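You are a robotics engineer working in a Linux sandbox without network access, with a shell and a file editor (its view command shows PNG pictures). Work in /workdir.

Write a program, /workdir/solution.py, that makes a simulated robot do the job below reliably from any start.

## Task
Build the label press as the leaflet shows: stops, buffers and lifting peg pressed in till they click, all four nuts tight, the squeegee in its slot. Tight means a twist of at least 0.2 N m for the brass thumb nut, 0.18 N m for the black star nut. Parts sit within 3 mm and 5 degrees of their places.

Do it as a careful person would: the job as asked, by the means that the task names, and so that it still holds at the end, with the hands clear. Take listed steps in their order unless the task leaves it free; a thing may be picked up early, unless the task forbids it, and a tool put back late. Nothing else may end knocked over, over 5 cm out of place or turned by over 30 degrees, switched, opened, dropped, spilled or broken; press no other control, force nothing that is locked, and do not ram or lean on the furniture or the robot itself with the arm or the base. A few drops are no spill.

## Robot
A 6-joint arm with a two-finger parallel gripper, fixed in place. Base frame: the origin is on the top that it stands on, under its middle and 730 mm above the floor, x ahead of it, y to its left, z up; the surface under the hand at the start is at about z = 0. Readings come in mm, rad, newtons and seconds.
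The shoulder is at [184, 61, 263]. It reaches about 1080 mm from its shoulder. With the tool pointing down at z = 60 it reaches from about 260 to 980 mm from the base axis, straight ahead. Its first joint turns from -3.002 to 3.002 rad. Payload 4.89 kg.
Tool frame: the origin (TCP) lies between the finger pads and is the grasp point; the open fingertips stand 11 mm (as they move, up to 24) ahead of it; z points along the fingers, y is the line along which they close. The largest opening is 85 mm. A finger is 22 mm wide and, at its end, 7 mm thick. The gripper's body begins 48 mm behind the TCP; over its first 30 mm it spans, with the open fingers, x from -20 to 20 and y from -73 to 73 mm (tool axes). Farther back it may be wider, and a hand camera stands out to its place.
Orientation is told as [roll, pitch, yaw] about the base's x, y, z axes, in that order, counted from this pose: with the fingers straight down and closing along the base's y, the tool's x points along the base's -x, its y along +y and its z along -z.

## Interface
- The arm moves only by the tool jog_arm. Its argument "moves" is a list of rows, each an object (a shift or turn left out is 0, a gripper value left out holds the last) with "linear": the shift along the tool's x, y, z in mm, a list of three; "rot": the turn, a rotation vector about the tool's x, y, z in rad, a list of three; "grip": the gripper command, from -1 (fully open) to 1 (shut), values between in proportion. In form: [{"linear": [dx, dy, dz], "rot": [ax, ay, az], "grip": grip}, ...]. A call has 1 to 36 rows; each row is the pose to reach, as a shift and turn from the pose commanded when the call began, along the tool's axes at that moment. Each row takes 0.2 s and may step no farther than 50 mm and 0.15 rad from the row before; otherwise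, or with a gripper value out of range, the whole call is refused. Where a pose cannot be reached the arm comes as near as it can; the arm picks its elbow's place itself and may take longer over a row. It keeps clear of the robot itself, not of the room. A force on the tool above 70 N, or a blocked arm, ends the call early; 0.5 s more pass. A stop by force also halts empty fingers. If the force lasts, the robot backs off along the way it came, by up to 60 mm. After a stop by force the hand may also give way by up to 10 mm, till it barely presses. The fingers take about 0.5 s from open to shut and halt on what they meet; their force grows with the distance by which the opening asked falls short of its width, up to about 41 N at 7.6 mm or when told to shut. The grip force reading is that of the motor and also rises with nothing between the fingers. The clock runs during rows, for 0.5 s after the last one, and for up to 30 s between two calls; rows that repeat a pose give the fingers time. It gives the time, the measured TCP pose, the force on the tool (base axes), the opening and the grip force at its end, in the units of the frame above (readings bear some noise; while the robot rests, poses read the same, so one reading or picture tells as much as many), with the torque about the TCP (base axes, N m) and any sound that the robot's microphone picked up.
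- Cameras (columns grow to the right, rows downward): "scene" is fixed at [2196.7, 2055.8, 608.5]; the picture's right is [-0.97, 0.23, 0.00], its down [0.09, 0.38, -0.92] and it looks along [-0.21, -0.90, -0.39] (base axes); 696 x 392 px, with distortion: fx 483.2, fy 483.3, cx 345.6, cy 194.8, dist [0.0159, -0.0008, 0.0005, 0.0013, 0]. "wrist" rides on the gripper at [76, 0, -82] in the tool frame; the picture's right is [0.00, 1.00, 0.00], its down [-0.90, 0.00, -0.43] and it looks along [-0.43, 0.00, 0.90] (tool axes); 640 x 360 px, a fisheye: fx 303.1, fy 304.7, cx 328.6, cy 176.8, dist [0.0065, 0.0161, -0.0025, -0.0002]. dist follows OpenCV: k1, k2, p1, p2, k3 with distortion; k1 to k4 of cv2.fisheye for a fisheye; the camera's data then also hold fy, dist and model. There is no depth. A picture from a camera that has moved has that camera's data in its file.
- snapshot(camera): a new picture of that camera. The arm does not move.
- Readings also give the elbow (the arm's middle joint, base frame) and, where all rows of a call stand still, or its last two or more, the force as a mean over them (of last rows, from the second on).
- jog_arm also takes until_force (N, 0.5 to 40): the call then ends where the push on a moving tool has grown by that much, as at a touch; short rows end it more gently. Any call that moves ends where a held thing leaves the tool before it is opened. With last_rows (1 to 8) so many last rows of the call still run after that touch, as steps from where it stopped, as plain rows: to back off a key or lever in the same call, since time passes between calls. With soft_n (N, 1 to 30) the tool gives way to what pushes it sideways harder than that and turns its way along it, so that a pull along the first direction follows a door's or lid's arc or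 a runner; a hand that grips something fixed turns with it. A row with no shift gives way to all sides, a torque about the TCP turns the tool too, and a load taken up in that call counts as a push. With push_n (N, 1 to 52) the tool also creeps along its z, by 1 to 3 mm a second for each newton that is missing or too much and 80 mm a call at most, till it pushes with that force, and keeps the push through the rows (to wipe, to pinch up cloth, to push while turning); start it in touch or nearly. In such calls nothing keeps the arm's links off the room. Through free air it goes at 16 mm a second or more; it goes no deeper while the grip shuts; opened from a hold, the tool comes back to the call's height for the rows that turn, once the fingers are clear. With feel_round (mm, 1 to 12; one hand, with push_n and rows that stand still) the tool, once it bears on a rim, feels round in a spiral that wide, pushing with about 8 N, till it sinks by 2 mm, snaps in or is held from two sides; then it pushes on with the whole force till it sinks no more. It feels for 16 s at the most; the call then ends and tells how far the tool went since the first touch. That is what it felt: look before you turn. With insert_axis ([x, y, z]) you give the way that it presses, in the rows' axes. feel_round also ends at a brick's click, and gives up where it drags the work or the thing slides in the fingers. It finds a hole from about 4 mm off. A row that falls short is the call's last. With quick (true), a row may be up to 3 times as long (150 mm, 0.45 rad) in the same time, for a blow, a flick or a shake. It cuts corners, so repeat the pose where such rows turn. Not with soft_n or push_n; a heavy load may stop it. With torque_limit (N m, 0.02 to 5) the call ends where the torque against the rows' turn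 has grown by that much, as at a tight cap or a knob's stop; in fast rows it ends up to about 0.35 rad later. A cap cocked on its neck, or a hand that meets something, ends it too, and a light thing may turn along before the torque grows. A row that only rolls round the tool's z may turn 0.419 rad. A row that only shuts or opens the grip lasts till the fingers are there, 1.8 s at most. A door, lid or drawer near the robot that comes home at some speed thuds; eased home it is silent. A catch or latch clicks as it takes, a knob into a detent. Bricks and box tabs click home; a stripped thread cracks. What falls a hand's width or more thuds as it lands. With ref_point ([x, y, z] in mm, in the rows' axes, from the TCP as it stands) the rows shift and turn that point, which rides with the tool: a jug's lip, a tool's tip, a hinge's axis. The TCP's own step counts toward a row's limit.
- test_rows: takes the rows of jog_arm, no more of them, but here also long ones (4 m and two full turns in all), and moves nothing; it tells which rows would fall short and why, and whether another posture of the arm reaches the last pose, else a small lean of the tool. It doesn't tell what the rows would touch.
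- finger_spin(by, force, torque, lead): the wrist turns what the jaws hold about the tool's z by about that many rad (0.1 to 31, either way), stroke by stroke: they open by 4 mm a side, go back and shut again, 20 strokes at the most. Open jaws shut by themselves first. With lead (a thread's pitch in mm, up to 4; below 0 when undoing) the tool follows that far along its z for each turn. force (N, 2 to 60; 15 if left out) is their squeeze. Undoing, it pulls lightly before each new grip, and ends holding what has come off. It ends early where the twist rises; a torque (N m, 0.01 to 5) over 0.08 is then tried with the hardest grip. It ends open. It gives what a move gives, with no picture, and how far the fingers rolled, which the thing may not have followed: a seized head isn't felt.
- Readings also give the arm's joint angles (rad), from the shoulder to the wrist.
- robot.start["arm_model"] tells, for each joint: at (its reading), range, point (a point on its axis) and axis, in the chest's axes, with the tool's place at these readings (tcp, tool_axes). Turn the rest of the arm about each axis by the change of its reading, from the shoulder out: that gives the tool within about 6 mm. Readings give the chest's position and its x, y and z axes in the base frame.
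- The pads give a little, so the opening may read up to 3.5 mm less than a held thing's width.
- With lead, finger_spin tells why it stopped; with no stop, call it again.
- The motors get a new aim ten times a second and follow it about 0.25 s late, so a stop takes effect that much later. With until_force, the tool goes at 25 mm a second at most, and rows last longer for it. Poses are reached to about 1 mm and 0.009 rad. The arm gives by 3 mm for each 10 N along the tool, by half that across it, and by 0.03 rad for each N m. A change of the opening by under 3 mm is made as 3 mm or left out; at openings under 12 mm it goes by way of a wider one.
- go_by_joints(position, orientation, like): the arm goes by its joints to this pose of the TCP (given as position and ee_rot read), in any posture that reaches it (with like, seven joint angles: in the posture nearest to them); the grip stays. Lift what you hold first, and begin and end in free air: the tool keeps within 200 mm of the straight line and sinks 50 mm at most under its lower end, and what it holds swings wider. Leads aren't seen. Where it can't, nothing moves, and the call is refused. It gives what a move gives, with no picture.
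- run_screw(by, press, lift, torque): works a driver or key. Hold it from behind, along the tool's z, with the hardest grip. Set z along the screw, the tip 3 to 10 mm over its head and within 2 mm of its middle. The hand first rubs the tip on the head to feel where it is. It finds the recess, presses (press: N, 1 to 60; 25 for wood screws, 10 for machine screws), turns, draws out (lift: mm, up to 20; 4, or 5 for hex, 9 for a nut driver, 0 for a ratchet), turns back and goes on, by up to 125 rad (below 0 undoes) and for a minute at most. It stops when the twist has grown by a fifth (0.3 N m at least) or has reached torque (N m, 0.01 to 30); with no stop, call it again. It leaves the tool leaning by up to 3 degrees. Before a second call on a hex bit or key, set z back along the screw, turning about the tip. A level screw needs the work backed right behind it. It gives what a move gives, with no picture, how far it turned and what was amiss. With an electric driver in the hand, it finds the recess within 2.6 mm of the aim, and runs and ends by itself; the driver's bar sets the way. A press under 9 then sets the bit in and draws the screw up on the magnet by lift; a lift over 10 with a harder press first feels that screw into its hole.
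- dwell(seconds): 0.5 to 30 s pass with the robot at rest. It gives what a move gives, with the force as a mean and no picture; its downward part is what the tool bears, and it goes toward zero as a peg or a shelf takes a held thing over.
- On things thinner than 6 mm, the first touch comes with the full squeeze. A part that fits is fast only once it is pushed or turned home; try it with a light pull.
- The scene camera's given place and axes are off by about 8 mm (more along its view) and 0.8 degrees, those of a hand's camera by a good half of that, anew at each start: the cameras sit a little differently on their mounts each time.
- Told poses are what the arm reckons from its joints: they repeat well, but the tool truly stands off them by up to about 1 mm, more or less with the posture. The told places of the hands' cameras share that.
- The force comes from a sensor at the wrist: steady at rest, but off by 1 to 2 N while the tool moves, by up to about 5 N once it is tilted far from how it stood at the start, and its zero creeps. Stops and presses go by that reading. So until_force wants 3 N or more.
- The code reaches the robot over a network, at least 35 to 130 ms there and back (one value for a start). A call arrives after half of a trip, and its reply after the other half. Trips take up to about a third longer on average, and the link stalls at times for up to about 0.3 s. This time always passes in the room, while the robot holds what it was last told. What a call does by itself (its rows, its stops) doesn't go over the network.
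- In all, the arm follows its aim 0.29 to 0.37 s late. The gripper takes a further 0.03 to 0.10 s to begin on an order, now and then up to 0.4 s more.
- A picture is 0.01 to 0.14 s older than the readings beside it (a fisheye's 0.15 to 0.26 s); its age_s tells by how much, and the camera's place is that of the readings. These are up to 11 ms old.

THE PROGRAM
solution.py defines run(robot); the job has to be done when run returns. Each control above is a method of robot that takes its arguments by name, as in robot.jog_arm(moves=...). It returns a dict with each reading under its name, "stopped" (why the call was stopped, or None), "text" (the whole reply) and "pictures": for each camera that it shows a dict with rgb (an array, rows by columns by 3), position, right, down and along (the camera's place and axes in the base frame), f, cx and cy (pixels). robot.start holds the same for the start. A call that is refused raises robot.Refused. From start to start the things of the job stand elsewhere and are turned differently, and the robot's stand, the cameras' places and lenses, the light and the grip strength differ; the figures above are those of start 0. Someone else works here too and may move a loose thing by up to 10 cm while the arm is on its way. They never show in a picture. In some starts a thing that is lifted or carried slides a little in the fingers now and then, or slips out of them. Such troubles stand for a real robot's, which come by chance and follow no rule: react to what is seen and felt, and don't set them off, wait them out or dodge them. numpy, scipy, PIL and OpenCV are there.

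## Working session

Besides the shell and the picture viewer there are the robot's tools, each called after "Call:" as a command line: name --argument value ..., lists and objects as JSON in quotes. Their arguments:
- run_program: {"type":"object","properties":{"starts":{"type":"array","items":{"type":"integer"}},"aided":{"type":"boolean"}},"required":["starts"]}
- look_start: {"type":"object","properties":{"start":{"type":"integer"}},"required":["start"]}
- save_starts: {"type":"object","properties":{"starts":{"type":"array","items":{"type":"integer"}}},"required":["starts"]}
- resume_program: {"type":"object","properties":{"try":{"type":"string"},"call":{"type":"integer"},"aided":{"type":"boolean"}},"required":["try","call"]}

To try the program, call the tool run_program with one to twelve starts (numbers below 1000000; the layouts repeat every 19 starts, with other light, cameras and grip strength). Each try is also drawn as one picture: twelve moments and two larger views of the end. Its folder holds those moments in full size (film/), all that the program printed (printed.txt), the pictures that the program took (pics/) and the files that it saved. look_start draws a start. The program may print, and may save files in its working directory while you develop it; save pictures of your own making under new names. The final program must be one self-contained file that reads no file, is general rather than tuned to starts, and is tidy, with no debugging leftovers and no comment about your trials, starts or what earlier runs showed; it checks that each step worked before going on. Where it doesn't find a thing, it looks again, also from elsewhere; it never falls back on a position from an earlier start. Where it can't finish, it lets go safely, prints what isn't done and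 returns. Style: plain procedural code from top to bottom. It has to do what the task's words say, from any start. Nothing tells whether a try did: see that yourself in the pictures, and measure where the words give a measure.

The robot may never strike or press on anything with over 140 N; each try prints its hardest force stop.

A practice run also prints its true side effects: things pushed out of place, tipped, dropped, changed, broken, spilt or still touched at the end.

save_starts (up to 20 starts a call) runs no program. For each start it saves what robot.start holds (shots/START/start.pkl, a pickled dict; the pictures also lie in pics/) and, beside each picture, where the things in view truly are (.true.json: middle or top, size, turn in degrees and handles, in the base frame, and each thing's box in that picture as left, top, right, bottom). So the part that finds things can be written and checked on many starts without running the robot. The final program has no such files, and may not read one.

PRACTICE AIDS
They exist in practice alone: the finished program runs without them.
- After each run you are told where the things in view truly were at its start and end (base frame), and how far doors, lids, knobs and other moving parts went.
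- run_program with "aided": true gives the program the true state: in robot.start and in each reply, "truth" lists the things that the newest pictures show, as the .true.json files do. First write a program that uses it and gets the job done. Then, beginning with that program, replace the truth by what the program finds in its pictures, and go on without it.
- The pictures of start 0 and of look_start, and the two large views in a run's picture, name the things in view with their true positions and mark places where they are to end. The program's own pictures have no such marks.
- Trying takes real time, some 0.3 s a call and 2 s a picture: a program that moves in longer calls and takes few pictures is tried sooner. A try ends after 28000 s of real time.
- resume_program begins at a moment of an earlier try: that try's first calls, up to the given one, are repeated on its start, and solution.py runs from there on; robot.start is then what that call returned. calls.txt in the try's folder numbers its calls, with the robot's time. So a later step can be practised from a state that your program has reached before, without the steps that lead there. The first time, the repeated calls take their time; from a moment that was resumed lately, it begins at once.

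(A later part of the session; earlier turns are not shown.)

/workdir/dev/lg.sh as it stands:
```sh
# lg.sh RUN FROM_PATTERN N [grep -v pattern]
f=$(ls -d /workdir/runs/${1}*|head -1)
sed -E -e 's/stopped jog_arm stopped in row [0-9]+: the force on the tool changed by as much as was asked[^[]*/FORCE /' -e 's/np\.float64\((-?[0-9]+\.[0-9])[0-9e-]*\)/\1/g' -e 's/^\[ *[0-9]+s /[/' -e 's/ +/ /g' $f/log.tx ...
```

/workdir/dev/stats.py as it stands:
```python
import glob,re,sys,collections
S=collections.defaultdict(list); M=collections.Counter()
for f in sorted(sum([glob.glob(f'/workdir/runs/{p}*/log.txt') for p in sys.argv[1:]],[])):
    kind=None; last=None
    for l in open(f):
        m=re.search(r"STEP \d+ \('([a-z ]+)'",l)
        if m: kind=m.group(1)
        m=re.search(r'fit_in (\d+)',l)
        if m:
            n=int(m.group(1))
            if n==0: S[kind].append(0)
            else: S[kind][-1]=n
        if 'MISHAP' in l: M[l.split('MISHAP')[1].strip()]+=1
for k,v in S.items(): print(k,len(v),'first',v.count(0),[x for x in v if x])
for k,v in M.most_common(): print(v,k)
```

```bash
cd /workdir; cat src/a_geo.py src/b_kinds.py src/e_arm.py src/f_move.py
```

```text
"""Build the label press with one arm, guided by the wrist camera and the force sensor.

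Lengths are in mm, angles in rad, poses are 4 x 4 matrices in the robot's base frame. Things are found by their
colour and outline, measured by fitting their edges, and gripped in a way that leaves the hand and the arm clear
both where a part is taken and where it goes.
"""
import functools

import cv2
import numpy as np
from numpy.linalg import inv
from scipy.spatial.transform import Rotation

X, Y, Z = np.eye(3)
state = {'mount_error': np.eye(4), 'white': np.ones(3)}


# ---------------------------------------------------------------- poses

def pose(position=(0, 0, 0), turn=(0, 0, 0)):
    """A pose from a position and a rotation vector."""
    T = np.eye(4)
    T[:3, :3] = cv2.Rodrigues(np.array(turn, float))[0]
    T[:3, 3] = position
    return T


def flat(x, y, z, yaw=0.0):
    return pose((x, y, z), (0, 0, yaw))


def shifted(T, shift):
    return pose(shift) @ T


def apply(T, points):
    return np.asarray(points, float) @ T[:3, :3].T + T[:3, 3]


def turn_of(T):
    return Rotation.from_matrix(T[:3, :3]).as_rotvec()


def yaw_of(T):
    return float(np.arctan2(T[1, 0], T[0, 0]))


def wrap(angle):
    return (angle + np.pi) % (2 * np.pi) - np.pi


def size(v):
    return np.linalg.norm(v, axis=-1)


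def dot(a, b):
    return (a * b).sum(-1)


def unit(v):
    return v / (size(v)[..., None] + 1e-12)


def swing(a, b):
    """The shortest turn that takes the direction a to the direction b."""
    axis = np.cross(a, b)
    return unit(axis) * np.arctan2(size(axis), a @ b)


def grid(*axes):
    return np.stack(np.meshgrid(*axes, indexing='ij'), -1).reshape(-1, len(axes)).astype(float)


# ---------------------------------------------------------------- shapes: lists of (sort, pose, half sizes)

def box(x0, x1, y0, y1, z0, z1, sort='box'):
    return sort, pose(((x0 + x1) / 2, (y0 + y1) / 2, (z0 + z1) / 2)), np.abs([x1 - x0, y1 - y0, z1 - z0]) / 2


def rod(x, y, z0, z1, radius, sort='rod'):
    return sort, pose((x, y, (z0 + z1) / 2)), np.array([radius, radius, (z1 - z0) / 2])


def hole(x, y, z0, z1, radius):
    return rod(x, y, z0, z1, radius, 'hole')


def moved(shape, T):
    return [(sort, T @ place, half) for sort, place, half in shape]


def solids(shape):
    return [solid for solid in shape if solid[0] != 'hole']


def unpack(shape):
    sorts, places, halves = zip(*shape)
    places = np.array(places)
    return np.array(['box' not in sort for sort in sorts]), places[:, None, :3, 3], places[:, :3, :3], np.array(halves)[:, None]


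def distances(shape, points):
    """For each solid and point, their distance; it is below zero inside the solid."""
    if not solids(shape):
        return np.full((1, len(points)), 1e3)
    is_round, middles, axes, halves = unpack(solids(shape))
    p = np.abs((points - middles) @ axes)
    p[is_round, :, 0] = np.hypot(p[is_round, :, 0], p[is_round, :, 1])
    p[is_round, :, 1] = 0
    p -= halves
    return size(np.maximum(p, 0)) + np.minimum(p.max(-1), 0)


def near(shape, point, reach):
    """The solids of a shape that may come within reach of a point."""
    return [solid for solid in solids(shape) if size(solid[1][:3, 3] - point) - size(solid[2]) < reach]


def blocked(shape, points, eye, grow=0.0):
    """For each solid and point, whether the solid lies between the point and the eye."""
    is_round, middles, axes, halves = unpack(shape)
    start, step = (points - middles) @ axes, (eye - points) @ axes + 1e-9
    a, b = (-halves - grow - start) / step, (halves + grow - start) / step
    enter, leave = np.minimum(a, b).max(-1), np.maximum(a, b).min(-1)
    p, q = start[is_round, :, :2], step[is_round, :, :2]
    qq, pq = (q * q).sum(-1), (p * q).sum(-1)
    root = np.sqrt(np.maximum(pq * pq - qq * ((p * p).sum(-1) - (halves[is_round, :, 0] + grow) ** 2), 0))
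    enter[is_round] = np.maximum(enter[is_round], (-pq - root) / qq)
    leave[is_round] = np.minimum(leave[is_round], (-pq + root) / qq)
    return (enter < leave) & (leave > 0) & (enter < 1)


def hull(solid):
    """The corners of a box, or points round the two rims of a rod."""
    sort, place, half = solid
    if 'box' in sort:
        return apply(place, grid((-1, 1), (-1, 1), (-1, 1)) * half)
    angle, end = grid(np.arange(16) * np.pi / 8, (-1, 1)).T
    return apply(place, np.c_[np.cos(angle), np.sin(angle), end] * half)


def corners(shape):
    return np.concatenate([hull(solid) for solid in solids(shape)])


def skin(shape, pitch):
    """Points on the faces of a shape's boxes."""
    points = []
    for _, place, half in shape:
        cloud = grid(*(np.linspace(-1, 1, int(np.ceil(2 * h / pitch)) + 1) for h in half))
        points.append(apply(place, cloud[np.abs(cloud).max(1) == 1] * half))
    return np.concatenate(points)


def fingertip(gap):
    """How far the fingertips stand ahead of the TCP at an opening."""
    return float(np.interp(gap, [0, 17, 30, 43, 64, 85], [24.0, 24.1, 23.5, 21.9, 18.0, 11.0]))


def finger_shape(gap):
    """The two fingers in the tool's frame: first their ends, then the links behind them."""
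    tip, h = fingertip(gap), gap / 2
    links = ((11, h, h + 7.5, 40, 0), (9, h + 4, h + 14, 60, 18), (14, h + 2, h + 27, 65, 34),
             (19, max(h - 8, min(h, 7)), h + 32, 70, 44))
    return [box(-half, half, side * inner, side * outer, tip - back, tip - front)
            for half, inner, outer, back, front in links for side in (-1, 1)]


HAND_BODY = [box(-21, 21, -73, 73, -80, -46), box(-39, 39, -45, 45, -145, -76), box(39, 96, -25, 25, -125, -68)]
from a_geo import *
# ---------------------------------------------------------------- the things of the job

DECK = 14.0
ROUNDING = {'rounded box': 3.5, 'rounded rod': 1.5}
PEG_HOLES = [(-28, -25), (-28, 25), (30, -53), (104, -60), (104, 60)]
RACK_HOLES = [(120, 44 * k - 110) for k in range(6)]
SIDES = (-1, 1)
LEAFLET_LEAN = pose(turn=(0, -0.465, 0))
TABLE = [box(-540, 210, -600, 600, -25, 0)]


def plate(thickness):
    return [box(-33, 33, -13, 13, 0, thickness)] + [hole(22 * k, 0, 0, thickness, 4.6) for k in SIDES]


def nut(radius, bore):
    return [rod(0, 0, 6, 16, radius), rod(0, 0, 0, 6, 7), hole(0, 0, 0, 16, bore)]


def trough(x0, x1, y0, y1, z0, z1, wall, end):
    return [box(x0, x1, y0, y0 + wall, z0, z1), box(x0, x1, y1 - wall, y1, z0, z1),
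            box(x0, x0 + end, y0 + wall, y1 - wall, z0, z1), box(x1 - end, x1, y0 + wall, y1 - wall, z0, z1)]


SHAPES = {
    'base': [box(-135, 135, -125, 125, 2, DECK), box(-20, 75, -45, 45, DECK, 24)]
    + trough(14.4, 115.6, 98.4, 115.6, DECK, 28, 5, 4) + [hole(x, y, 4, DECK, 4.05) for x, y in PEG_HOLES]
    + [solid for k in SIDES for solid in (box(-68, -54, 55 * k, 75 * k, DECK, 18.5),
                                          rod(-117, 101 * k, DECK, 51.2, 3.8), rod(-73, 101 * k, DECK, 45, 3.5))],
    'fittings board': [box(-150, 150, -135, 135, 0, 9), box(105, 135, -130, 130, 9, 21),
                       box(-51, -43, -115, 115, 9, 17), box(-7, 1, -115, 115, 9, 17)]
    + [hole(x, y, 9, 21, 4.6) for x, y in RACK_HOLES],
    'screen board': [box(-170, 170, -135, 135, 0, 9)] + trough(-131, -29, 96, 114, 9, 23, 5.2, 4)
    + [box(134, 166, 56 * k, 64 * k, 9, 17) for k in SIDES],
    'leaflet': moved([box(-3, 0, -210, 210, 0, 304)], LEAFLET_LEAN),
    'stop': [rod(0, 0, 0, 11, 6.85), rod(0, 0, -8.7, 0, 3.6)],
    'buffer': [rod(0, 0, 0, 13, 9, 'rounded rod'), rod(0, 0, -8.7, 0, 3.7)],
    'lifting peg': [rod(0, 0, 11.7, 23.7, 11, 'rounded rod'), rod(0, 0, 0, 11.7, 7.5), rod(0, 0, -9.5, 0, 3.8)],
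    'shim': plate(5),
    'keeper': plate(8),
    'block': [box(4.5 * k, 33 * k, -13, 13, 0, 14.8) for k in SIDES] + [box(-4.5, 4.5, -13, 13, 0, 6)]
    + [hole(22 * k, 0, 0, 14.8, 4.6) for k in SIDES],
    'hinge bar': [box(-9.7, 9.7, -85, 85, 0, 19.7), box(9.7, 45, -85, 85, 0, 8)] + [rod(31, 45 * k, 8, 43.3, 3) for k in SIDES]
    + moved([rod(0, 10.3, -110.5, -85, 3.6), rod(0, 10.3, 85, 110.5, 3.6)], pose(turn=(np.pi / 2, 0, 0))),
    'thumb nut': nut(12.7, 4.1),
    'star nut': nut(12.6, 3.1),
    'screen': [box(-73, 73, -63, 63, 0, 1)] + trough(-95, 95, -85, 85, 0, 18, 22, 22)
    + [hole(-84, 45 * k, 0, 18, 3.6) for k in SIDES] + [hole(84, 0, 0, 18, 4.1)],
    'strip': [box(-10, 10, -75, 75, 0, 8)] + [hole(0, 45 * k, 0, 8, 3.55) for k in SIDES],
    'squeegee': [box(-45, 45, -8, 8, 17.5, 58, 'rounded box'), box(-45, 45, -2.9, 2.9, 0, 17.5)],
}

# How many there are of each part, and its colour.
PARTS = {'stop': (3, 'red'), 'buffer': (2, 'dark'), 'shim': (2, 'blue'), 'block': (2, 'light'),
         'hinge bar': (1, 'light'), 'keeper': (2, 'light'), 'thumb nut': (2, 'yellow'), 'screen': (1, 'purple'),
         'strip': (1, 'orange'), 'star nut': (2, 'dark'), 'lifting peg': (1, 'yellow'), 'squeegee': (1, 'tan')}
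PEGS = ('stop', 'buffer', 'lifting peg')
NUTS = ('thumb nut', 'star nut')
ROUND = PEGS + NUTS
HINGED = ('hinge bar', 'screen', 'strip', 'star nut', 'lifting peg')
PITCH = {'thumb nut': 1.25, 'star nut': 1.0}

# The things that show their colour only in part: the colour, where it shows, and what covers it.
MARKS = {'base': ('green', SHAPES['base'][:1], SHAPES['base'][1:6]),
         'fittings board': ('brown', SHAPES['fittings board'][:1], []),
         'screen board': ('brown', SHAPES['screen board'][:1], []),
         'screen': ('purple', SHAPES['screen'][:1], []),
         'squeegee': ('tan', SHAPES['squeegee'][:1], [])}

# The turns that take a part from upright to the other ways in which it can come to rest.
ON_END, ON_SIDE, UPSIDE_DOWN = (0, np.pi / 2, 0), (np.pi / 2, 0, 0), (np.pi, 0, 0)
ON_SHANK = (0, 1.1, 0)
TUMBLES = {**{kind: (ON_END, UPSIDE_DOWN) for kind in NUTS}, **{kind: (ON_END, UPSIDE_DOWN, ON_SHANK) for kind in PEGS},
           'block': (ON_SIDE, UPSIDE_DOWN), 'keeper': (ON_SIDE,), 'strip': (ON_END,), 'squeegee': (ON_SIDE, ON_END)}

# The steps in the leaflet's order: the part, the thing that it goes on, and its place on that thing.
STEPS = (
    [('stop', 'base', (x, y, DECK)) for x, y in PEG_HOLES[:3]]
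    + [('buffer', 'base', (x, y, DECK)) for x, y in PEG_HOLES[3:]]
    + [('shim', 'base', (-95, 101 * k, DECK)) for k in SIDES]
    + [('block', 'base', (-95, 101 * k, 19)) for k in SIDES]
    + [('hinge bar', 'base', (-95, 0, 18.7))]
    + [('keeper', 'base', (-95, 101 * k, 33.8)) for k in SIDES]
    + [('thumb nut', 'base', (-117, 101 * k, 41.8)) for k in SIDES]
    + [('screen', 'hinge bar', (115, 0, 8)), ('strip', 'hinge bar', (31, 0, 26))]
    + [('star nut', 'hinge bar', (31, 45 * k, 34)) for k in SIDES]
    + [('lifting peg', 'screen', (84, 0, 18)), ('squeegee', 'base', (65, 107, DECK))]
)

# For each part: how high over its place it first meets the press, and from how high it may be left to slide home.
ENTRY = {'stop': (8.7, 5), 'buffer': (8.7, 5), 'lifting peg': (9.5, 5.5), 'shim': (37.2, 3), 'block': (32.2, 2),
         'hinge bar': (15, 0), 'keeper': (17.4, 2), 'thumb nut': (9.4, 0), 'screen': (35.3, 0), 'strip': (17.3, 1),
         'star nut': (9.4, 0), 'squeegee': (14, 0)}


def bottom(kind, T):
    """The height of what a part rests on; a peg that stands upright rests on its shoulder."""
    return T[2, 3] if kind in PEGS and T[2, 2] > 0.9 else corners(moved(SHAPES[kind], T))[:, 2].min()


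def rests(kind):
    """The poses in which a thing can rest on the level z = 0, the upright one first."""
    tumbled = [pose(turn=turn) for turn in TUMBLES.get(kind, ())]
    return [np.eye(4)] + [shifted(T, -bottom(kind, T) * Z) for T in tumbled]


def span_of(kind):
    return size(corners(SHAPES[kind])[:, :2]).max()


def middle(thing):
    return apply(thing['pose'], SHAPES[thing['kind']][0][1][:3, 3] * Z)


def shape_of(*things):
    return [solid for thing in things for solid in moved(SHAPES[thing['kind']], thing['pose'])]
from d_find import *
# ---------------------------------------------------------------- arm

DOWN = np.diag([-1.0, 1, -1, 1])
FOOT = np.array([60.0, 0, 263])


class Mishap(Exception):
    """A step went otherwise than planned."""


def arm_at(T):
    """For tool poses: whether the arm reaches each, its last joint's angle there, and points along its links."""
    along = T[..., :3, 2]
    wrist3 = T[..., :3, 3] - 242 * along
    level = (wrist3 - FOOT) * (1, 1, 0)
    sine = np.minimum(134 / size(level), 0.99)[..., None]
    out = np.sqrt(1 - sine ** 2) * unit(level) - sine * np.cross(Z, unit(level))
    side = np.cross(Z, out)
    link = unit(np.cross(along, side))
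    wrist2 = wrist3 - 100 * link
    wrist1 = wrist2 - 127 * side
    far, high = dot(wrist1 - FOOT, out), wrist1[..., 2] - FOOT[2]
    span = np.hypot(far, high)
    roll = np.arctan2(dot(np.cross(-link, T[..., :3, 0]), along), dot(-link, T[..., :3, 0]))
    rise = np.arctan2(high, far) + np.arccos(np.clip((425 ** 2 + span ** 2 - 392 ** 2) / (2 * 425 * span), -1, 1))
    elbow = FOOT + 7 * side + 425 * (np.cos(rise)[..., None] * out + np.sin(rise)[..., None] * Z)
    forearm = np.linspace(elbow, wrist1, 12, axis=-2)
    wrist = [np.linspace(*ends, 5, axis=-2) for ends in ((wrist1 - 20 * side, wrist2), (wrist2, wrist3 + 10 * link),
                                                         (wrist3, wrist3 + 100 * along))]
    camera_gap = size(forearm - (T[..., :3, :] @ (96, 0, -110, 1))[..., None, :]).min(-1)
    reached = ((size(level) > 200) & (span > 165) & (span < 790) & (far > np.where(high < -35, 290, 20))
               & (np.abs(roll) < 2.85) & (dot(along, side) > -0.73) & (camera_gap > 72) & (elbow[..., 0] > -85))
    return reached, roll, np.concatenate([forearm[..., 4:, :], *wrist], -2)


def hand_pose(position, yaw, lean=0.0):
    """The tool with its fingers down, turned by yaw and leaning about the line along which they close."""
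    return flat(*position, yaw) @ pose(turn=(0, lean, 0)) @ DOWN


def tool():
    reading = state['reading']
    return pose(reading['position'], Rotation.from_euler('xyz', reading['ee_rot']).as_rotvec()) @ DOWN


def call(control, **arguments):
    """Use one of the robot's controls; tells why it was stopped, or None."""
    state['reading'] = getattr(state['robot'], control)(**arguments)
    state['calls'] = state.get('calls', 0) + 1  # dev
    if state['reading']['stopped']: note('   stopped', control, state['reading']['stopped'], state['reading']['position'], state['reading']['contact_force'])  # dev
    state['clicked'] = state.get('clicked') or 'snap' in state['reading']['text']
    return state['reading']['stopped']


def lean_and_yaw(T):
    """Split a tool's orientation into a lean, as a level rotation vector, and a yaw within the wrist's range."""
    lean, expected = swing(-Z, T[:3, 2]), np.arctan2(T[1, 3], T[0, 3] - FOOT[0]) - 0.3 - arm_at(T)[1]
    return lean, expected + wrap(yaw_of(pose(turn=-lean) @ T @ DOWN) - expected)


def path(stations, pace):
    """Poses along straight lines through the stations, at most pace apart."""
    poses = stations[:1]
    for start, end in zip(stations, stations[1:]):
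        (lean0, yaw0), (lean1, yaw1) = lean_and_yaw(start), lean_and_yaw(end)
        shift, turn = end[:3, 3] - start[:3, 3], np.hypot(size(lean1 - lean0), yaw1 - yaw0)
        count = int(np.ceil(max(size(shift) / pace, turn / 0.135, 1)))
        poses += [pose(start[:3, 3] + t * shift, lean0 + t * (lean1 - lean0)) @ flat(0, 0, 0, yaw0 + t * (yaw1 - yaw0)) @ DOWN
                  for t in np.arange(1, count + 1) / count]
    return poses


def go(*targets, pace=45.0, rest=2, **options):
    """Move through the targets in straight lines; tells why the move was stopped, or None."""
    poses = path([tool(), *targets], pace)
    poses += poses[-1:] * rest
    for first in range(0, len(poses) - 1, 36):
        moves = [inv(poses[first]) @ T for T in poses[first + 1:first + 37]]
        if call('jog_arm', moves=[{'linear': M[:3, 3].tolist(), 'rot': turn_of(M).tolist()} for M in moves], **options):
            return state['reading']['stopped']
    return None


def set_gap(gap):
    call('jog_arm', moves=[{'grip': float(np.clip(1 - gap / 42.5, -1, 1))}] * 2)
    return state['reading']['finger_gap']


def look():
    picture = state['robot'].snapshot(camera='wrist')['pictures']['wrist']
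    state['calls'], state['pics'] = state.get('calls', 0) + 1, state.get('pics', 0) + 1  # dev
    return make_view(picture, tool(), state['reading']['finger_gap'])


def aimed(eye, point, yaw):
    """The tool's pose that puts the camera at eye, with a point in the middle of what the fingers leave of its view."""
    T = pose(turn=swing(-Z, unit(point - eye))) @ hand_pose((0, 0, 0), yaw, 0.3)
    return shifted(T, eye - apply(T, MOUNT[:3, 3]))
from e_arm import *
# ---------------------------------------------------------------- moving clear of things

CRUISE = 78.0
LINK = 40.0
HAND_OUTLINE = skin(HAND_BODY + finger_shape(85)[:2], 45)
OUTLOOK = np.array([450.0, -420, 480])


def things(*kinds):
    return [thing for thing in state['things'] if thing['kind'] in kinds]


def scenery(*but):
    """The shapes of all that is known on the table, but for some things."""
    return shape_of(*(thing for thing in state['things'] if not any(thing is other for other in but)))


def room(points):
    """For sets of points, how near each set comes to the leaflet, its stand, or the wall at the table's end."""
    stand = moved([box(-3, 0, -210, 210, 0, 297)], LEAFLET_LEAN) + [box(-200, -133, -210, 210, 0, 265)]
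    shape = [solid for leaflet in things('leaflet') for solid in moved(stand, leaflet['pose'])]
    if 'table' in state:
        shape += moved([box(-1000, 1000, -1500, -620, 0, 1500)], state['table'])
    return distances(shape, points.reshape(-1, 3)).min(0).reshape(points.shape[:-1]).min(-1, initial=1e3)


def is_free(T, load=()):
    """Whether the arm reaches T with the hand, what it carries and its own links well clear of the leaflet and the wall."""
    reached, _, links = arm_at(T)
    points = apply(T, np.r_[HAND_OUTLINE, np.reshape(load, (-1, 3))])
    return reached and room(points) > 12 and room(links) > LINK + 10 and links[:, 2].min() > CRUISE + LINK


def raised(T, load=(), height=CRUISE):
    """The pose straight above T at which the hand and its load clear a height."""
    points = apply(T, np.r_[corners(HAND_BODY + finger_shape(0) + finger_shape(85)), np.reshape(load, (-1, 3))])
    return shifted(T, max(height - points[:, 2].min(), 0) * Z)


def route(start, target, load=()):
    """The stations of a way up from start, across, and down to the target, or None."""
    for height in CRUISE + np.array([0, 25, 55, 100, 160, 230]):
        first, last = raised(start, load, height), raised(target, load, height)
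        yaw = (lean_and_yaw(first)[1] + lean_and_yaw(last)[1]) / 2
        outside = raised(hand_pose((530, (first[1, 3] + last[1, 3]) / 2, 0), yaw), load, height)
        for stations in ([first, last], [first, outside, last]):
            way = [raised(T, load, height) for T in path(stations, 40)]
            if all(is_free(T, load) for T in way[1:]):
                return way + [target]
    return None


def travel(target, load=()):
    stations = route(tool(), target, load)
    if stations is None:
        raise Mishap('there is no free way')
    if size(tool()[:3, 3] - stations[0][:3, 3]) > 3 and go(stations[0], pace=20, rest=0):
        raise Mishap('the hand was stopped as it rose')
    last_leg = size(target[:3, 3] - stations[-2][:3, 3]) > 3
    if go(*stations[1:-1], rest=0 if last_leg else 2) or last_leg and go(target, pace=15):
        raise Mishap('the hand was stopped on its way')
    if size(tool()[:3, 3] - target[:3, 3]) > 5:
        raise Mishap('the arm fell short')


def look_from(eye, point, yaw=None, load=()):
    """A view of a point from eye, or from nearer the middle of the table if need be, with the least turn of the hand."""
    eye, point = np.array(eye, float), np.array(point, float)
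    yaw = lean_and_yaw(tool())[1] if yaw is None else yaw
    for inward in (0, 0.12, 0.25, 0.4, 0.6, 0.8):
        for turn in sorted(np.arange(-6, 6) * np.pi / 6, key=abs):
            T = aimed(eye + inward * (OUTLOOK - eye), point, yaw + turn)
            if is_free(T, load) and raised(T, load)[2, 3] == T[2, 3] and route(tool(), T, load):
                travel(T, load)
                return look()
    raise Mishap('no place to look from')
```

```bash
cd /workdir; ls runs | tail -14; for s in 71 72 73 74 75 83; do echo "== $s"; cat runs/034_start$s/printed.txt; grep -n "70 N\|above 70\|force on the tool was" runs/034_start$s/log.txt | head -5; done; python3 dev/stats.py 034
```

```text
032_start62
032_start63
033_start65
033_start66
033_start67
033_start68
033_start69
033_start70
034_start71
034_start72
034_start73
034_start74
034_start75
034_start83
== 71
star nut: the star nut is not where it was put
star nut: the star nut is not where it was put
lifting peg: the lifting peg does not go in
squeegee: the base is not where it was
The press is built.
== 72
lifting peg: the lifting peg is not where it was
squeegee: the base is not where it was
squeegee: the base is not where it was
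The press is built.
== 73
The press is built.
89:[ 486s c171 p42]    stopped jog_arm stopped in row 2: the force on the tool passed its limit at 70 N (the readings are from after the stop); the commanded pose is now the measured one [469.9, -507.3, 41.1] [-0.2, -0.4, 2.4]
== 74
strip: the strip is not where it was put
star nut: the star nut is not where it was
The press is built.
== 75
buffer: the hand was stopped on its way
The press is built.
== 83
keeper: the hand was stopped as it rose
The press is built.
101:[ 464s c179 p40]    stopped jog_arm stopped in row 5: the force on the tool passed its limit at 70 N (the readings are from after the stop); the commanded pose is now the measured one [474.3, -499.0, 49.1] [-0.2, 1.1, 3.2]
stop 25 first 25 []
buffer 12 first 12 []
shim 12 first 12 []
block 12 first 11 [1]
hinge bar 6 first 6 []
keeper 12 first 12 []
thumb nut 12 first 12 []
screen 6 first 3 [1, 1, 1]
strip 6 first 5 [12]
star nut 14 first 7 [5, 2, 14, 4, 6, 7, 1]
lifting peg 7 first 5 [17, 1]
squeegee 6 first 4 [1, 1]
3 the base is not where it was
2 the star nut is not where it was put
1 the lifting peg does not go in
1 the lifting peg is not where it was
1 the strip is not where it was put
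1 the star nut is not where it was
1 the hand was stopped on its way
1 the hand was stopped as it rose
```

```bash
cd /workdir; bash dev/lg.sh 034_start71 "STEP 15" 190 "FORCE \|press "
```

```text
[c434 p82] STEP 15 ('strip', 'hinge bar', (31, 0, 26))
[c434 p82] plan strip [ 621.3 -740.2 4. ] yaw -3 tilt 0 score 0.92 sh 0.94 ('goal', 5.4, 20.0, -0.0)
[c438 p83] measure strip [-0.12 -0.27 0. ] [-2.94 0.4 0.39] 0.99 0.99 0.99
[c440 p83] pick short 0.72 [0.2, 1.1, 0.3]
[c441 p83] gap 20.0 20.0 [0.0, 1.5, 3.1]
[c445 p84] refit base [0.51 0.18 0.21] [ 0.99 -0.07 1.4 ] 0.75
[c445 p84] refit screen [ 1.61 -0.53 0. ] [-0.01 -0.01 -4.47] 0.69
[c445 p84] measure strip [ 0.6 -0.29 -0.01] [ 1.44 0.03 -1.55] 0.86 0.93 0.86
[c447 p84] fit_in 0 (0, 0) left 17.88 depth -0.7 [-0.6, 0.8, -0.5] [-0.11, -0.07, -0.01]
[c449 p85] refit base [-0.23 0.04 0.1 ] [ 0.7 -0.2 0.69] 0.79
[c449 p85] refit screen [0.56 0.12 0. ] [-0. -0.01 -0.34] 0.83
[c449 p85] measure strip [-0.32 0.13 -0. ] [-0.76 -0.03 0.91] 0.83 0.91 0.83
[c451 p85] fit_in 1 (0, 0) left 17.8 depth -0.7 [-0.2, 1.6, 0.1] [-0.15, 0.0, 0.02]
[c454 p85] fit_in 2 [1. 0.] left 17.9 depth -0.7 [-0.1, 0.1, 0.1] [-0.22, 0.02, 0.0]
[c457 p85] fit_in 3 [0.5 0.87] left 17.7 depth -0.7 [-0.6, 0.8, -0.4] [-0.12, -0.09, 0.0]
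[c460 p85] fit_in 4 [-0.5 0.87] left 17.7 depth -0.7 [0.0, 0.4, -0.1] [-0.07, 0.0, 0.02]
[c463 p85] fit_in 5 [-1. 0.] left 17.8 depth -0.7 [-0.6, 1.4, -0.3] [-0.22, -0.01, -0.02]
[c466 p85] fit_in 6 [-0.5 -0.87] left 17.9 depth -0.7 [0.4, 1.5, 0.1] [-0.07, 0.1, 0.01]
[c469 p85] fit_in 7 [ 0.5 -0.87] left 17.8 depth -0.7 [0.0, 1.7, 1.1] [-0.1, 0.0, 0.0]
[c472 p85] fit_in 8 [2. 0.] left 17.8 depth -0.7 [0.3, 0.8, 0.4] [-0.07, 0.03, -0.01]
[c475 p85] fit_in 9 [1.62 1.18] left 17.6 depth -0.7 [0.2, 0.8, 0.0] [-0.07, 0.09, 0.01]
[c478 p85] fit_in 10 [0.62 1.9 ] left 17.7 depth -0.7 [0.2, 1.0, 0.6] [-0.06, 0.03, -0.01]
[c481 p85] fit_in 11 [-0.62 1.9 ] left 17.7 depth -0.7 [0.3, 0.8, 0.0] [-0.07, 0.05, 0.01]
[c484 p85] fit_in 12 [-1.62 1.18] left -0.1 depth -0.7 [-0.8, 0.8, -0.3] [-0.09, -0.05, 0.01]
[c487 p86] refit base [-0.02 0.12 -0.1 ] [ 0.23 -0.03 -1.12] 0.76
[c487 p86] refit screen [ 0.05 -0.15 0. ] [ 0. -0. 1.61] 0.62
[c487 p86] measure strip [-1.96 0.25 -0.13] [-17.19 -16.05 -6.87] 0.8 0.83 0.94
[c487 p86] STEP 16 ('star nut', 'hinge bar', (31, -45, 34))
[c487 p86] plan star nut [508.4 -95.6 20. ] yaw 0 tilt 0 score 0.90 sh 0.95 ('goal', 0.5, 25.2, -0.0)
[c491 p87] measure star nut [0.2 0.01 0.01] [-0.05 0.06 0.01] 0.81 0.86 0.89
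[c493 p87] pick short 0.32 [-0.4, 0.6, -0.1]
[c494 p87] gap 25.2 25.2 [-0.6, 0.7, -0.1]
[c498 p88] refit base [-0.1 0.43 0.01] [-0.11 -0.61 -0.03] 0.79
[c498 p88] refit screen [0.2 1.31 0. ] [-0.01 -0.02 -3.18] 0.67
[c498 p88] measure star nut [-0.12 0.46 0.01] [-1.01 -1.07 -0.01] 0.66 0.73 0.8
[c500 p88] stud felt 1.68 [-0.6, 1.3, 0.5]
[c502 p89] refit base [ 0.18 0.01 -0.15] [-0.12 -0.58 0.31] 0.81
[c502 p89] refit screen [-0.16 -0.04 0. ] [-0. -0.01 -1.25] 0.62
[c502 p89] measure star nut [ 0.46 -0.4 0.01] [-0.57 -0.47 0. ] 0.6 0.66 0.82
[c504 p89] fit_in 0 (0, 0) left 10.18 depth 6.5 [-0.5, 0.5, 0.3] [-0.09, -0.05, 0.01]
[c506 p90] refit base [ 0.03 -0.41 0.27] [ 0.1 -0.35 -0.09] 0.77
[c506 p90] refit screen [0.22 0.07 0. ] [ 0. -0.01 0.27] 0.65
[c506 p90] measure star nut [ 0.15 -0.43 0.01] [-0.48 -0.59 0. ] 0.69 0.75 0.84
[c508 p90] fit_in 1 (0, 0) left 9.75 depth 6.5 [0.5, 1.2, 0.0] [-0.17, 0.1, 0.01]
[c511 p90] fit_in 2 [1. 0.] left 9.75 depth 6.5 [-0.4, 0.2, 0.5] [-0.06, -0.06, 0.0]
[c514 p90] fit_in 3 [0.5 0.87] left 9.95 depth 6.5 [-0.4, 1.2, 0.9] [-0.19, -0.03, -0.01]
[c517 p90] fit_in 4 [-0.5 0.87] left 10.05 depth 6.5 [0.1, 1.0, 0.7] [-0.11, 0.03, 0.0]
[c520 p90] fit_in 5 [-1. 0.] left 6.55 depth 6.5 [-1.0, 0.2, 0.5] [-0.06, -0.13, 0.0]
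[c521 p90] stopped finger_spin the grip shut on nothing [379.1, -481.3, 87.1] [-0.2, 0.6, -0.4]
[c521 p90] spin -2.5 the grip shut on nothing
[c524 p91] refit base [-0.1 0.38 -0.29] [-0.04 -0.87 -0.75] 0.84
[c524 p91] refit screen [-0.21 -0.08 0. ] [0.02 0. 3.55] 0.63
[c524 p91] measure star nut [ 0.09 0.23 -0.41] [-2.25 0.7 0.03] 0.0 0.23 0
[c524 p91] MISHAP the star nut is not where it was put
[c529 p93] refit base [-0. -0.76 -0.08] [-0.03 0.92 0.31] 0.8
[c529 p93] refit screen [-0.78 -0.41 0. ] [-0. -0. -0.53] 0.61
[c533 p95] measure star nut [ 0.91 0.01 -0.06] [-8.99 15.1 0.36] 0.01 0.19 0.0
[c533 p95] search star nut [ 381.22 -481. ] 57.6 ['star nut [ 412.7 -484.4 40.7] yaw -156 tilt 91 score 0.46 sh 0.69']
[c533 p95] plan star nut [ 412.7 -484.4 40.7] yaw -156 tilt 91 score 0.46 sh 0.69 (array([480. , -92. , 21.61]), 4.8, 25.2, -0.0)
[c536 p96] measure star nut [-0.6 -0.68 0.02] [ 2.48 -5.6 -24.36] 0.64 0.75 0.73
[c538 p96] pick short 0.69 [-1.4, 1.5, -0.5]
[c539 p96] gap 25.2 25.2 [-0.8, 1.5, 2.4]
[c546 p97] measure star nut [-1.22 0.48 0.02] [0.6 0.02 0.46] 0.81 0.83 0.95
[c546 p97] plan star nut [489.3 -11.5 20. ] yaw 0 tilt 0 score 0.82 sh 0.96 ('goal', 0.5, 25.2, -0.0)
[c551 p98] measure star nut [ 0.5 -0.17 0.01] [-0.69 -0.57 0. ] 0.8 0.9 0.79
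[c553 p98] pick short -0.69 [0.0, 1.1, 0.1]
[c554 p98] gap 25.2 25.2 [-0.1, 1.2, 0.3]
[c558 p99] refit base [0.09 0.55 0.35] [ 0.16 -0.12 0.65] 0.76
[c558 p99] refit screen [ 0.85 0.81 -0. ] [-0.01 -0.01 -2.9 ] 0.64
[c558 p99] measure star nut [-0.36 -0.05 0.01] [-0.08 -0.1 0. ] 0.69 0.77 0.8
[c560 p99] stud felt 1.84 [-0.5, 0.6, 0.3]
[c562 p100] refit base [-0.15 -0.12 -0.05] [-0.24 -0.4 -0.05] 0.72
[c562 p100] refit screen [-0.02 -0.09 0. ] [ 0.01 -0.01 0.53] 0.65
[c562 p100] measure star nut [-0.08 -0.06 0.01] [-1.91 -1.36 -0. ] 0.73 0.81 0.82
[c564 p100] fit_in 0 (0, 0) left 9.98 depth 6.5 [0.2, 0.4, 0.3] [-0.03, 0.04, 0.01]
[c566 p101] refit base [0.08 0.15 0.17] [-0.22 -0. 0.15] 0.76
[c566 p101] refit screen [0.07 0.11 0. ] [ 0. -0.01 -0.51] 0.64
[c566 p101] measure star nut [0.24 0.12 0.01] [-0.86 -0.73 -0.01] 0.53 0.61 0.76
[c568 p101] fit_in 1 (0, 0) left 9.7 depth 6.5 [-0.2, 0.4, -0.1] [-0.05, -0.02, 0.0]
[c571 p101] fit_in 2 [1. 0.] left 7.4 depth 6.5 [0.3, 1.1, -0.5] [-0.16, 0.04, 0.01]
[c572 p101] stopped finger_spin the grip shut on nothing [381.5, -480.7, 86.8] [-0.5, 0.4, 0.2]
[c572 p101] spin -2.9 the grip shut on nothing
[c575 p102] refit base [ 0.25 0.07 -0.09] [ 0.04 -0.18 -0.87] 0.73
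[c575 p102] refit screen [-0.29 0.39 0. ] [-0.01 -0. -1.28] 0.67
[c575 p102] measure star nut [-0.37 -0.12 -2.14] [ 1.92 -6.38 -0.11] 0.0 0.23 0.0
[c575 p102] MISHAP the star nut is not where it was put
[c580 p104] refit base [-0.15 -0.52 -0.28] [-0.22 1.26 -0.39] 0.77
[c580 p104] refit screen [-1.72 -0.49 0.01] [ 0. -0. 0.51] 0.65
[c584 p106] measure star nut [-0.35 -0.48 -1.06] [-0.19 -1.65 -0.01] 0.0 0.25 0
[c584 p106] search star nut [ 381.13 -480.31] 57.6 []
[c592 p110] search star nut [ 381.13 -480.31] 162.6 ['star nut [ 405.8 -388.3 42. ] yaw 22 tilt 90 score 0.40 sh 0.71']
[c592 p110] plan star nut [478.5 -80.5 21.6] yaw 92 tilt 90 score 0.46 sh 0.69 (array([480. , -92. , 9.01]), 3.5, 25.2, -0.0)
[c596 p111] measure star nut [ 0.55 -0.41 0.07] [ 6.78 0.19 20.77] 0.81 0.83 0.95
[c598 p111] pick short 0.74 [0.1, 1.0, -3.1]
[c599 p111] gap 25.5 25.2 [0.1, 1.4, -3.0]
[c606 p112] measure star nut [ 1.14 -0.04 -0. ] [ 0.81 -0.1 0. ] 0.83 0.84 0.97
[c606 p112] plan star nut [481.1 -92. 20. ] yaw 152 tilt 0 score 0.46 sh 0.69 ('goal', 0.5, 25.2, -0.0)
[c611 p113] measure star nut [ 0.16 0.01 -0.01] [-0.13 -0.03 -0.01] 0.86 0.9 0.92
[c613 p113] pick short -0.27 [-0.6, 1.0, -0.1]
[c614 p113] gap 26.0 25.2 [-0.1, 1.1, -0.2]
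[c618 p114] refit base [-0.07 0.63 0.16] [ 0.08 -0.27 0.58] 0.8
[c618 p114] refit screen [ 1.67 0.49 -0. ] [-0. -0.01 -1.38] 0.66
[c618 p114] measure star nut [-0.53 -0.4 0.01] [-0.56 -0.59 0. ] 0.72 0.81 0.81
[c620 p114] stud felt 1.96 [-0.4, 0.8, 0.6]
[c622 p115] refit base [ 0.15 0.08 -0.1 ] [-0.34 -0.03 -0.26] 0.77
[c622 p115] refit screen [ 0.05 -0.09 0. ] [ 0. -0.01 0.07] 0.62
[c622 p115] measure star nut [ 0.04 -0.08 0.01] [-1.32 -1.08 -0. ] 0.68 0.74 0.83
[c624 p115] fit_in 0 (0, 0) left 9.99 depth 6.5 [-0.1, -0.1, 0.7] [-0.05, -0.01, 0.0]
[c626 p116] refit base [-0.15 0.01 0.27] [ 0.02 -0.18 -0.34] 0.76
[c626 p116] refit screen [0.07 0.03 0. ] [ 0. -0.01 -0.1 ] 0.7
[c626 p116] measure star nut [-0.03 -0.09 0.02] [-1.64 -1.14 0.01] 0.67 0.73 0.83
[c628 p116] fit_in 1 (0, 0) left 9.74 depth 6.5 [0.3, 0.6, 0.6] [-0.1, 0.04, 0.01]
[c631 p116] fit_in 2 [1. 0.] left 9.64 depth 6.5 [-0.3, 1.1, -0.1] [-0.19, -0.05, 0.01]
[c634 p116] fit_in 3 [0.5 0.87] left 9.64 depth 6.5 [-0.2, 0.2, 0.0] [-0.06, -0.02, 0.02]
[c637 p116] fit_in 4 [-0.5 0.87] left 9.74 depth 6.5 [-0.2, 0.0, 0.4] [-0.02, -0.02, 0.0]
[c640 p116] fit_in 5 [-1. 0.] left 9.44 depth 6.5 [-0.9, 0.7, 0.3] [-0.21, -0.07, 0.01]
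[c643 p116] fit_in 6 [-0.5 -0.87] left 9.64 depth 6.5 [-0.6, -0.1, 0.2] [-0.02, -0.08, 0.02]
[c646 p116] fit_in 7 [ 0.5 -0.87] left 9.74 depth 6.5 [-0.7, 0.5, 0.9] [-0.11, -0.09, 0.01]
[c649 p116] fit_in 8 [2. 0.] left 9.54 depth 6.5 [0.0, 0.7, 0.8] [-0.11, 0.0, 0.02]
[c652 p116] fit_in 9 [1.62 1.18] left 9.74 depth 6.5 [-0.6, 0.5, 0.3] [-0.09, -0.06, 0.02]
[c655 p116] fit_in 10 [0.62 1.9 ] left 9.64 depth 6.5 [-0.1, 0.3, 0.7] [-0.07, 0.0, 0.02]
[c658 p116] fit_in 11 [-0.62 1.9 ] left 9.74 depth 6.5 [-1.0, 0.5, 0.1] [-0.11, -0.12, 0.01]
[c661 p116] fit_in 12 [-1.62 1.18] left 9.74 depth 6.5 [-0.8, 0.8, -0.2] [-0.13, -0.13, 0.0]
[c664 p116] fit_in 13 [-2. 0.] left 9.64 depth 6.5 [-0.7, 1.4, 0.7] [-0.22, -0.09, 0.0]
[c667 p116] fit_in 14 [-1.62 -1.18] left 5.44 depth 6.5 [-1.2, 1.2, -1.7] [-0.12, -0.01, 0.02]
[c668 p116] spin -1.3 None
[c669 p116] spin -4.6 None
[c670 p116] stopped finger_spin the twist at the wrist rose to the torque asked for [377.7, -479.8, 82.6] [-1.0, 0.1, 0.0]
[c670 p116] spin -5.6 the twist at the wrist rose to the torque asked for
[c673 p117] refit base [ 0.1 0.09 -0.15] [-0.44 -0.35 -0.28] 0.7
[c673 p117] refit screen [-0.63 -0.63 0. ] [ 0.06 -0. 12.62] 0.72
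[c673 p117] measure star nut [-1.13 -0.41 -1.47] [ 2.69 -17.55 -0.16] 0.73 0.8 0.85
[c673 p117] STEP 17 ('star nut', 'hinge bar', (31, 45, 34))
[c673 p117] plan star nut [ 405.8 -388.3 42. ] yaw 22 tilt 90 score 0.40 sh 0.71 (array([480. , -92. , 9.01]), 11.9, 25.2, 1.3)
[c676 p118] measure star nut [-1.46 -1.26 -0. ] [ 0.11 -0.34 -18.65] 0.5 0.58 0.75
[c678 p118] pick short -0.05 [1.8, -0.9, 3.3]
[c679 p118] gap 25.5 25.2 [1.6, -0.8, 3.4]
[c686 p119] measure star nut [-0.02 -0.76 0.11] [-0.64 -2.19 0.02] 0.78 0.86 0.82
[c686 p119] plan star nut [480. -92.7 20.1] yaw -88 tilt 0 score 0.40 sh 0.71 ('goal', 0.5, 25.2, -0.0)
[c691 p120] measure star nut [-0.2 0.5 -0. ] [ 0.13 -0.01 0.01] 0.8 0.87 0.84
[c693 p120] pick short 0.61 [-0.1, 0.9, -0.3]
[c694 p120] gap 26.0 25.2 [-0.5, 0.6, -0.3]
[c697 p121] refit base [ 0.06 -0.03 -0.01] [-0.08 0.94 3.33] 0.78
[c697 p121] refit screen [-0.21 -0.73 0. ] [-0.02 -0. -4.73] 0.66
[c697 p121] measure star nut [-0.23 0.18 -0.01] [ 0.12 -0.13 -0. ] 0.62 0.71 0.77
[c699 p121] stud felt 0.9 [-0.7, 0.4, 0.2]
[c701 p122] refit base [0.07 0.2 0.09] [ 0.31 0.4 -0.54] 0.79
[c701 p122] refit screen [-0.14 -0.11 0. ] [0. 0. 1.14] 0.73
[c701 p122] measure star nut [ 0.17 -0.09 -0.01] [ 0.55 0.28 -0. ] 0.7 0.79 0.78
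[c703 p122] fit_in 0 (0, 0) left 10.37 depth 6.5 [-0.7, 0.5, -0.1] [-0.11, -0.12, 0.0]
[c705 p123] refit base [ 0.03 -0.13 -0.19] [ 0.03 0.43 -0.37] 0.78
[c705 p123] refit screen [-0.28 0.51 0. ] [-0.02 -0. -8.33] 0.59
[c705 p123] measure star nut [0.16 0.07 0. ] [-0.45 -0.06 0.01] 0.57 0.62 0.84
[c707 p123] fit_in 1 (0, 0) left 10.43 depth 6.5 [0.1, 0.7, 0.7] [-0.13, -0.04, 0.01]
[c710 p123] fit_in 2 [1. 0.] left 9.3 depth 6.5 [-0.7, 0.3, -0.1] [-0.09, -0.13, 0.02]
[c713 p123] fit_in 3 [0.5 0.87] left 9.5 depth 6.5 [-0.9, 0.1, 0.0] [-0.05, -0.17, 0.0]
[c716 p123] fit_in 4 [-0.5 0.87] left 6.4 depth 6.5 [-0.5, 1.0, -0.5] [-0.16, -0.08, 0.01]
[c717 p123] spin -5.4 None
[c718 p123] spin -8.7 None
[c719 p123] stopped finger_spin the twist at the wrist rose to the torque asked for [378.4, -389.6, 78.0] [-0.8, 0.6, -1.1]
[c719 p123] spin -10.4 the twist at the wrist rose to the torque asked for
[c722 p124] refit base [-0.16 0.31 0.04] [-0.15 0.81 0.61] 0.68
[c722 p124] refit screen [ 0.17 -0.44 0. ] [0.01 0. 6.56] 0.75
[c722 p124] measure star nut [-0.72 0.05 -2.87] [ -6.07 -12.05 -0.04] 0.68 0.75 0.83
[c722 p124] STEP 18 ('lifting peg', 'screen', (84, 0, 18))
[c722 p124] plan lifting peg [ 531. -183.2 20. ] yaw 78 tilt 90 score 0.68 sh 0.73 ('goal', 8.9, 22.0, 0.0)
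[c726 p125] measure lifting peg [0.7 0.44 0. ] [-1.5 0.35 12.44] 0.7 0.78 0.81
[c728 p125] pick short 0.8 [-1.1, 0.7, -3.5]
[c730 p125] gap 21.3 22.0 [-0.5, 0.8, -3.6]
[c734 p126] refit base [ 0.41 -0.3 0.07] [-0.41 0.28 -2.47] 0.93
[c734 p126] refit screen [ 0.9 -0.4 0. ] [ 0. -0.01 1.48] 0.51
[c734 p126] measure lifting peg [ 0.02 0.83 -0.64] [ 0.88 -0.11 -0. ] 0.53 0.61 0.75
[c736 p126] fit_in 0 (0, 0) left 12.52 depth -0.62 [0.1, 2.0, -3.4] [-0.54, -0.25, -0.14]
[c738 p127] refit base [ 0.08 -0.67 0.02] [ 0.16 -0.04 -0.15] 0.98
[c738 p127] refit screen [0.11 0.01 0. ] [ 0.01 -0. 4.09] 0.55
[c738 p127] measure lifting peg [ 0.03 0.05 -0.01] [-0.46 -0.92 0.01] 0.41 0.49 0.7
[c740 p127] fit_in 1 (0, 0) left 11.63 depth -0.62 [0.4, 1.5, -4.1] [-0.53, -0.24, -0.13]
[c743 p127] fit_in 2 [1. 0.] left 11.08 depth -0.62 [0.1, 1.4, -3.6] [-0.49, -0.27, -0.09]
[c746 p127] fit_in 3 [0.5 0.87] left 10.84 depth -0.62 [-0.3, 0.8, -4.0] [-0.33, -0.26, -0.03]
[c749 p127] fit_in 4 [-0.5 0.87] left 10.46 depth -0.62 [-1.3, 1.1, -3.9] [-0.45, -0.4, 0.0]
[c752 p127] fit_in 5 [-1. 0.] left 10.46 depth -0.62 [-0.3, 1.7, -4.0] [-0.48, -0.26, -0.11]
[c755 p127] fit_in 6 [-0.5 -0.87] left 10.36 depth -0.62 [-0.7, 1.8, -4.1] [-0.47, -0.32, -0.05]
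[c758 p127] fit_in 7 [ 0.5 -0.87] left 10.66 depth -0.62 [-0.1, 1.6, -3.5] [-0.51, -0.27, -0.1]
[c761 p127] fit_in 8 [2. 0.] left 10.11 depth -0.62 [-1.0, 1.3, -4.0] [-0.46, -0.37, -0.03]
[c764 p127] fit_in 9 [1.62 1.18] left 10.11 depth -0.62 [1.0, 1.7, -3.3] [-0.45, -0.13, -0.19]
[c767 p127] fit_in 10 [0.62 1.9 ] left 10.21 depth -0.62 [-0.1, 1.3, -4.3] [-0.51, -0.33, -0.07]
[c770 p127] fit_in 11 [-0.62 1.9 ] left 10.41 depth -0.62 [0.4, 1.4, -4.4] [-0.47, -0.25, -0.11]
[c773 p127] fit_in 12 [-1.62 1.18] left 10.21 depth -0.62 [0.5, 1.8, -4.0] [-0.51, -0.26, -0.13]
[c776 p127] fit_in 13 [-2. 0.] left 10.21 depth -0.62 [-0.4, 1.6, -4.4] [-0.49, -0.35, -0.04]
[c779 p127] fit_in 14 [-1.62 -1.18] left 10.31 depth -0.62 [-0.7, 1.0, -3.5] [-0.42, -0.31, -0.05]
```

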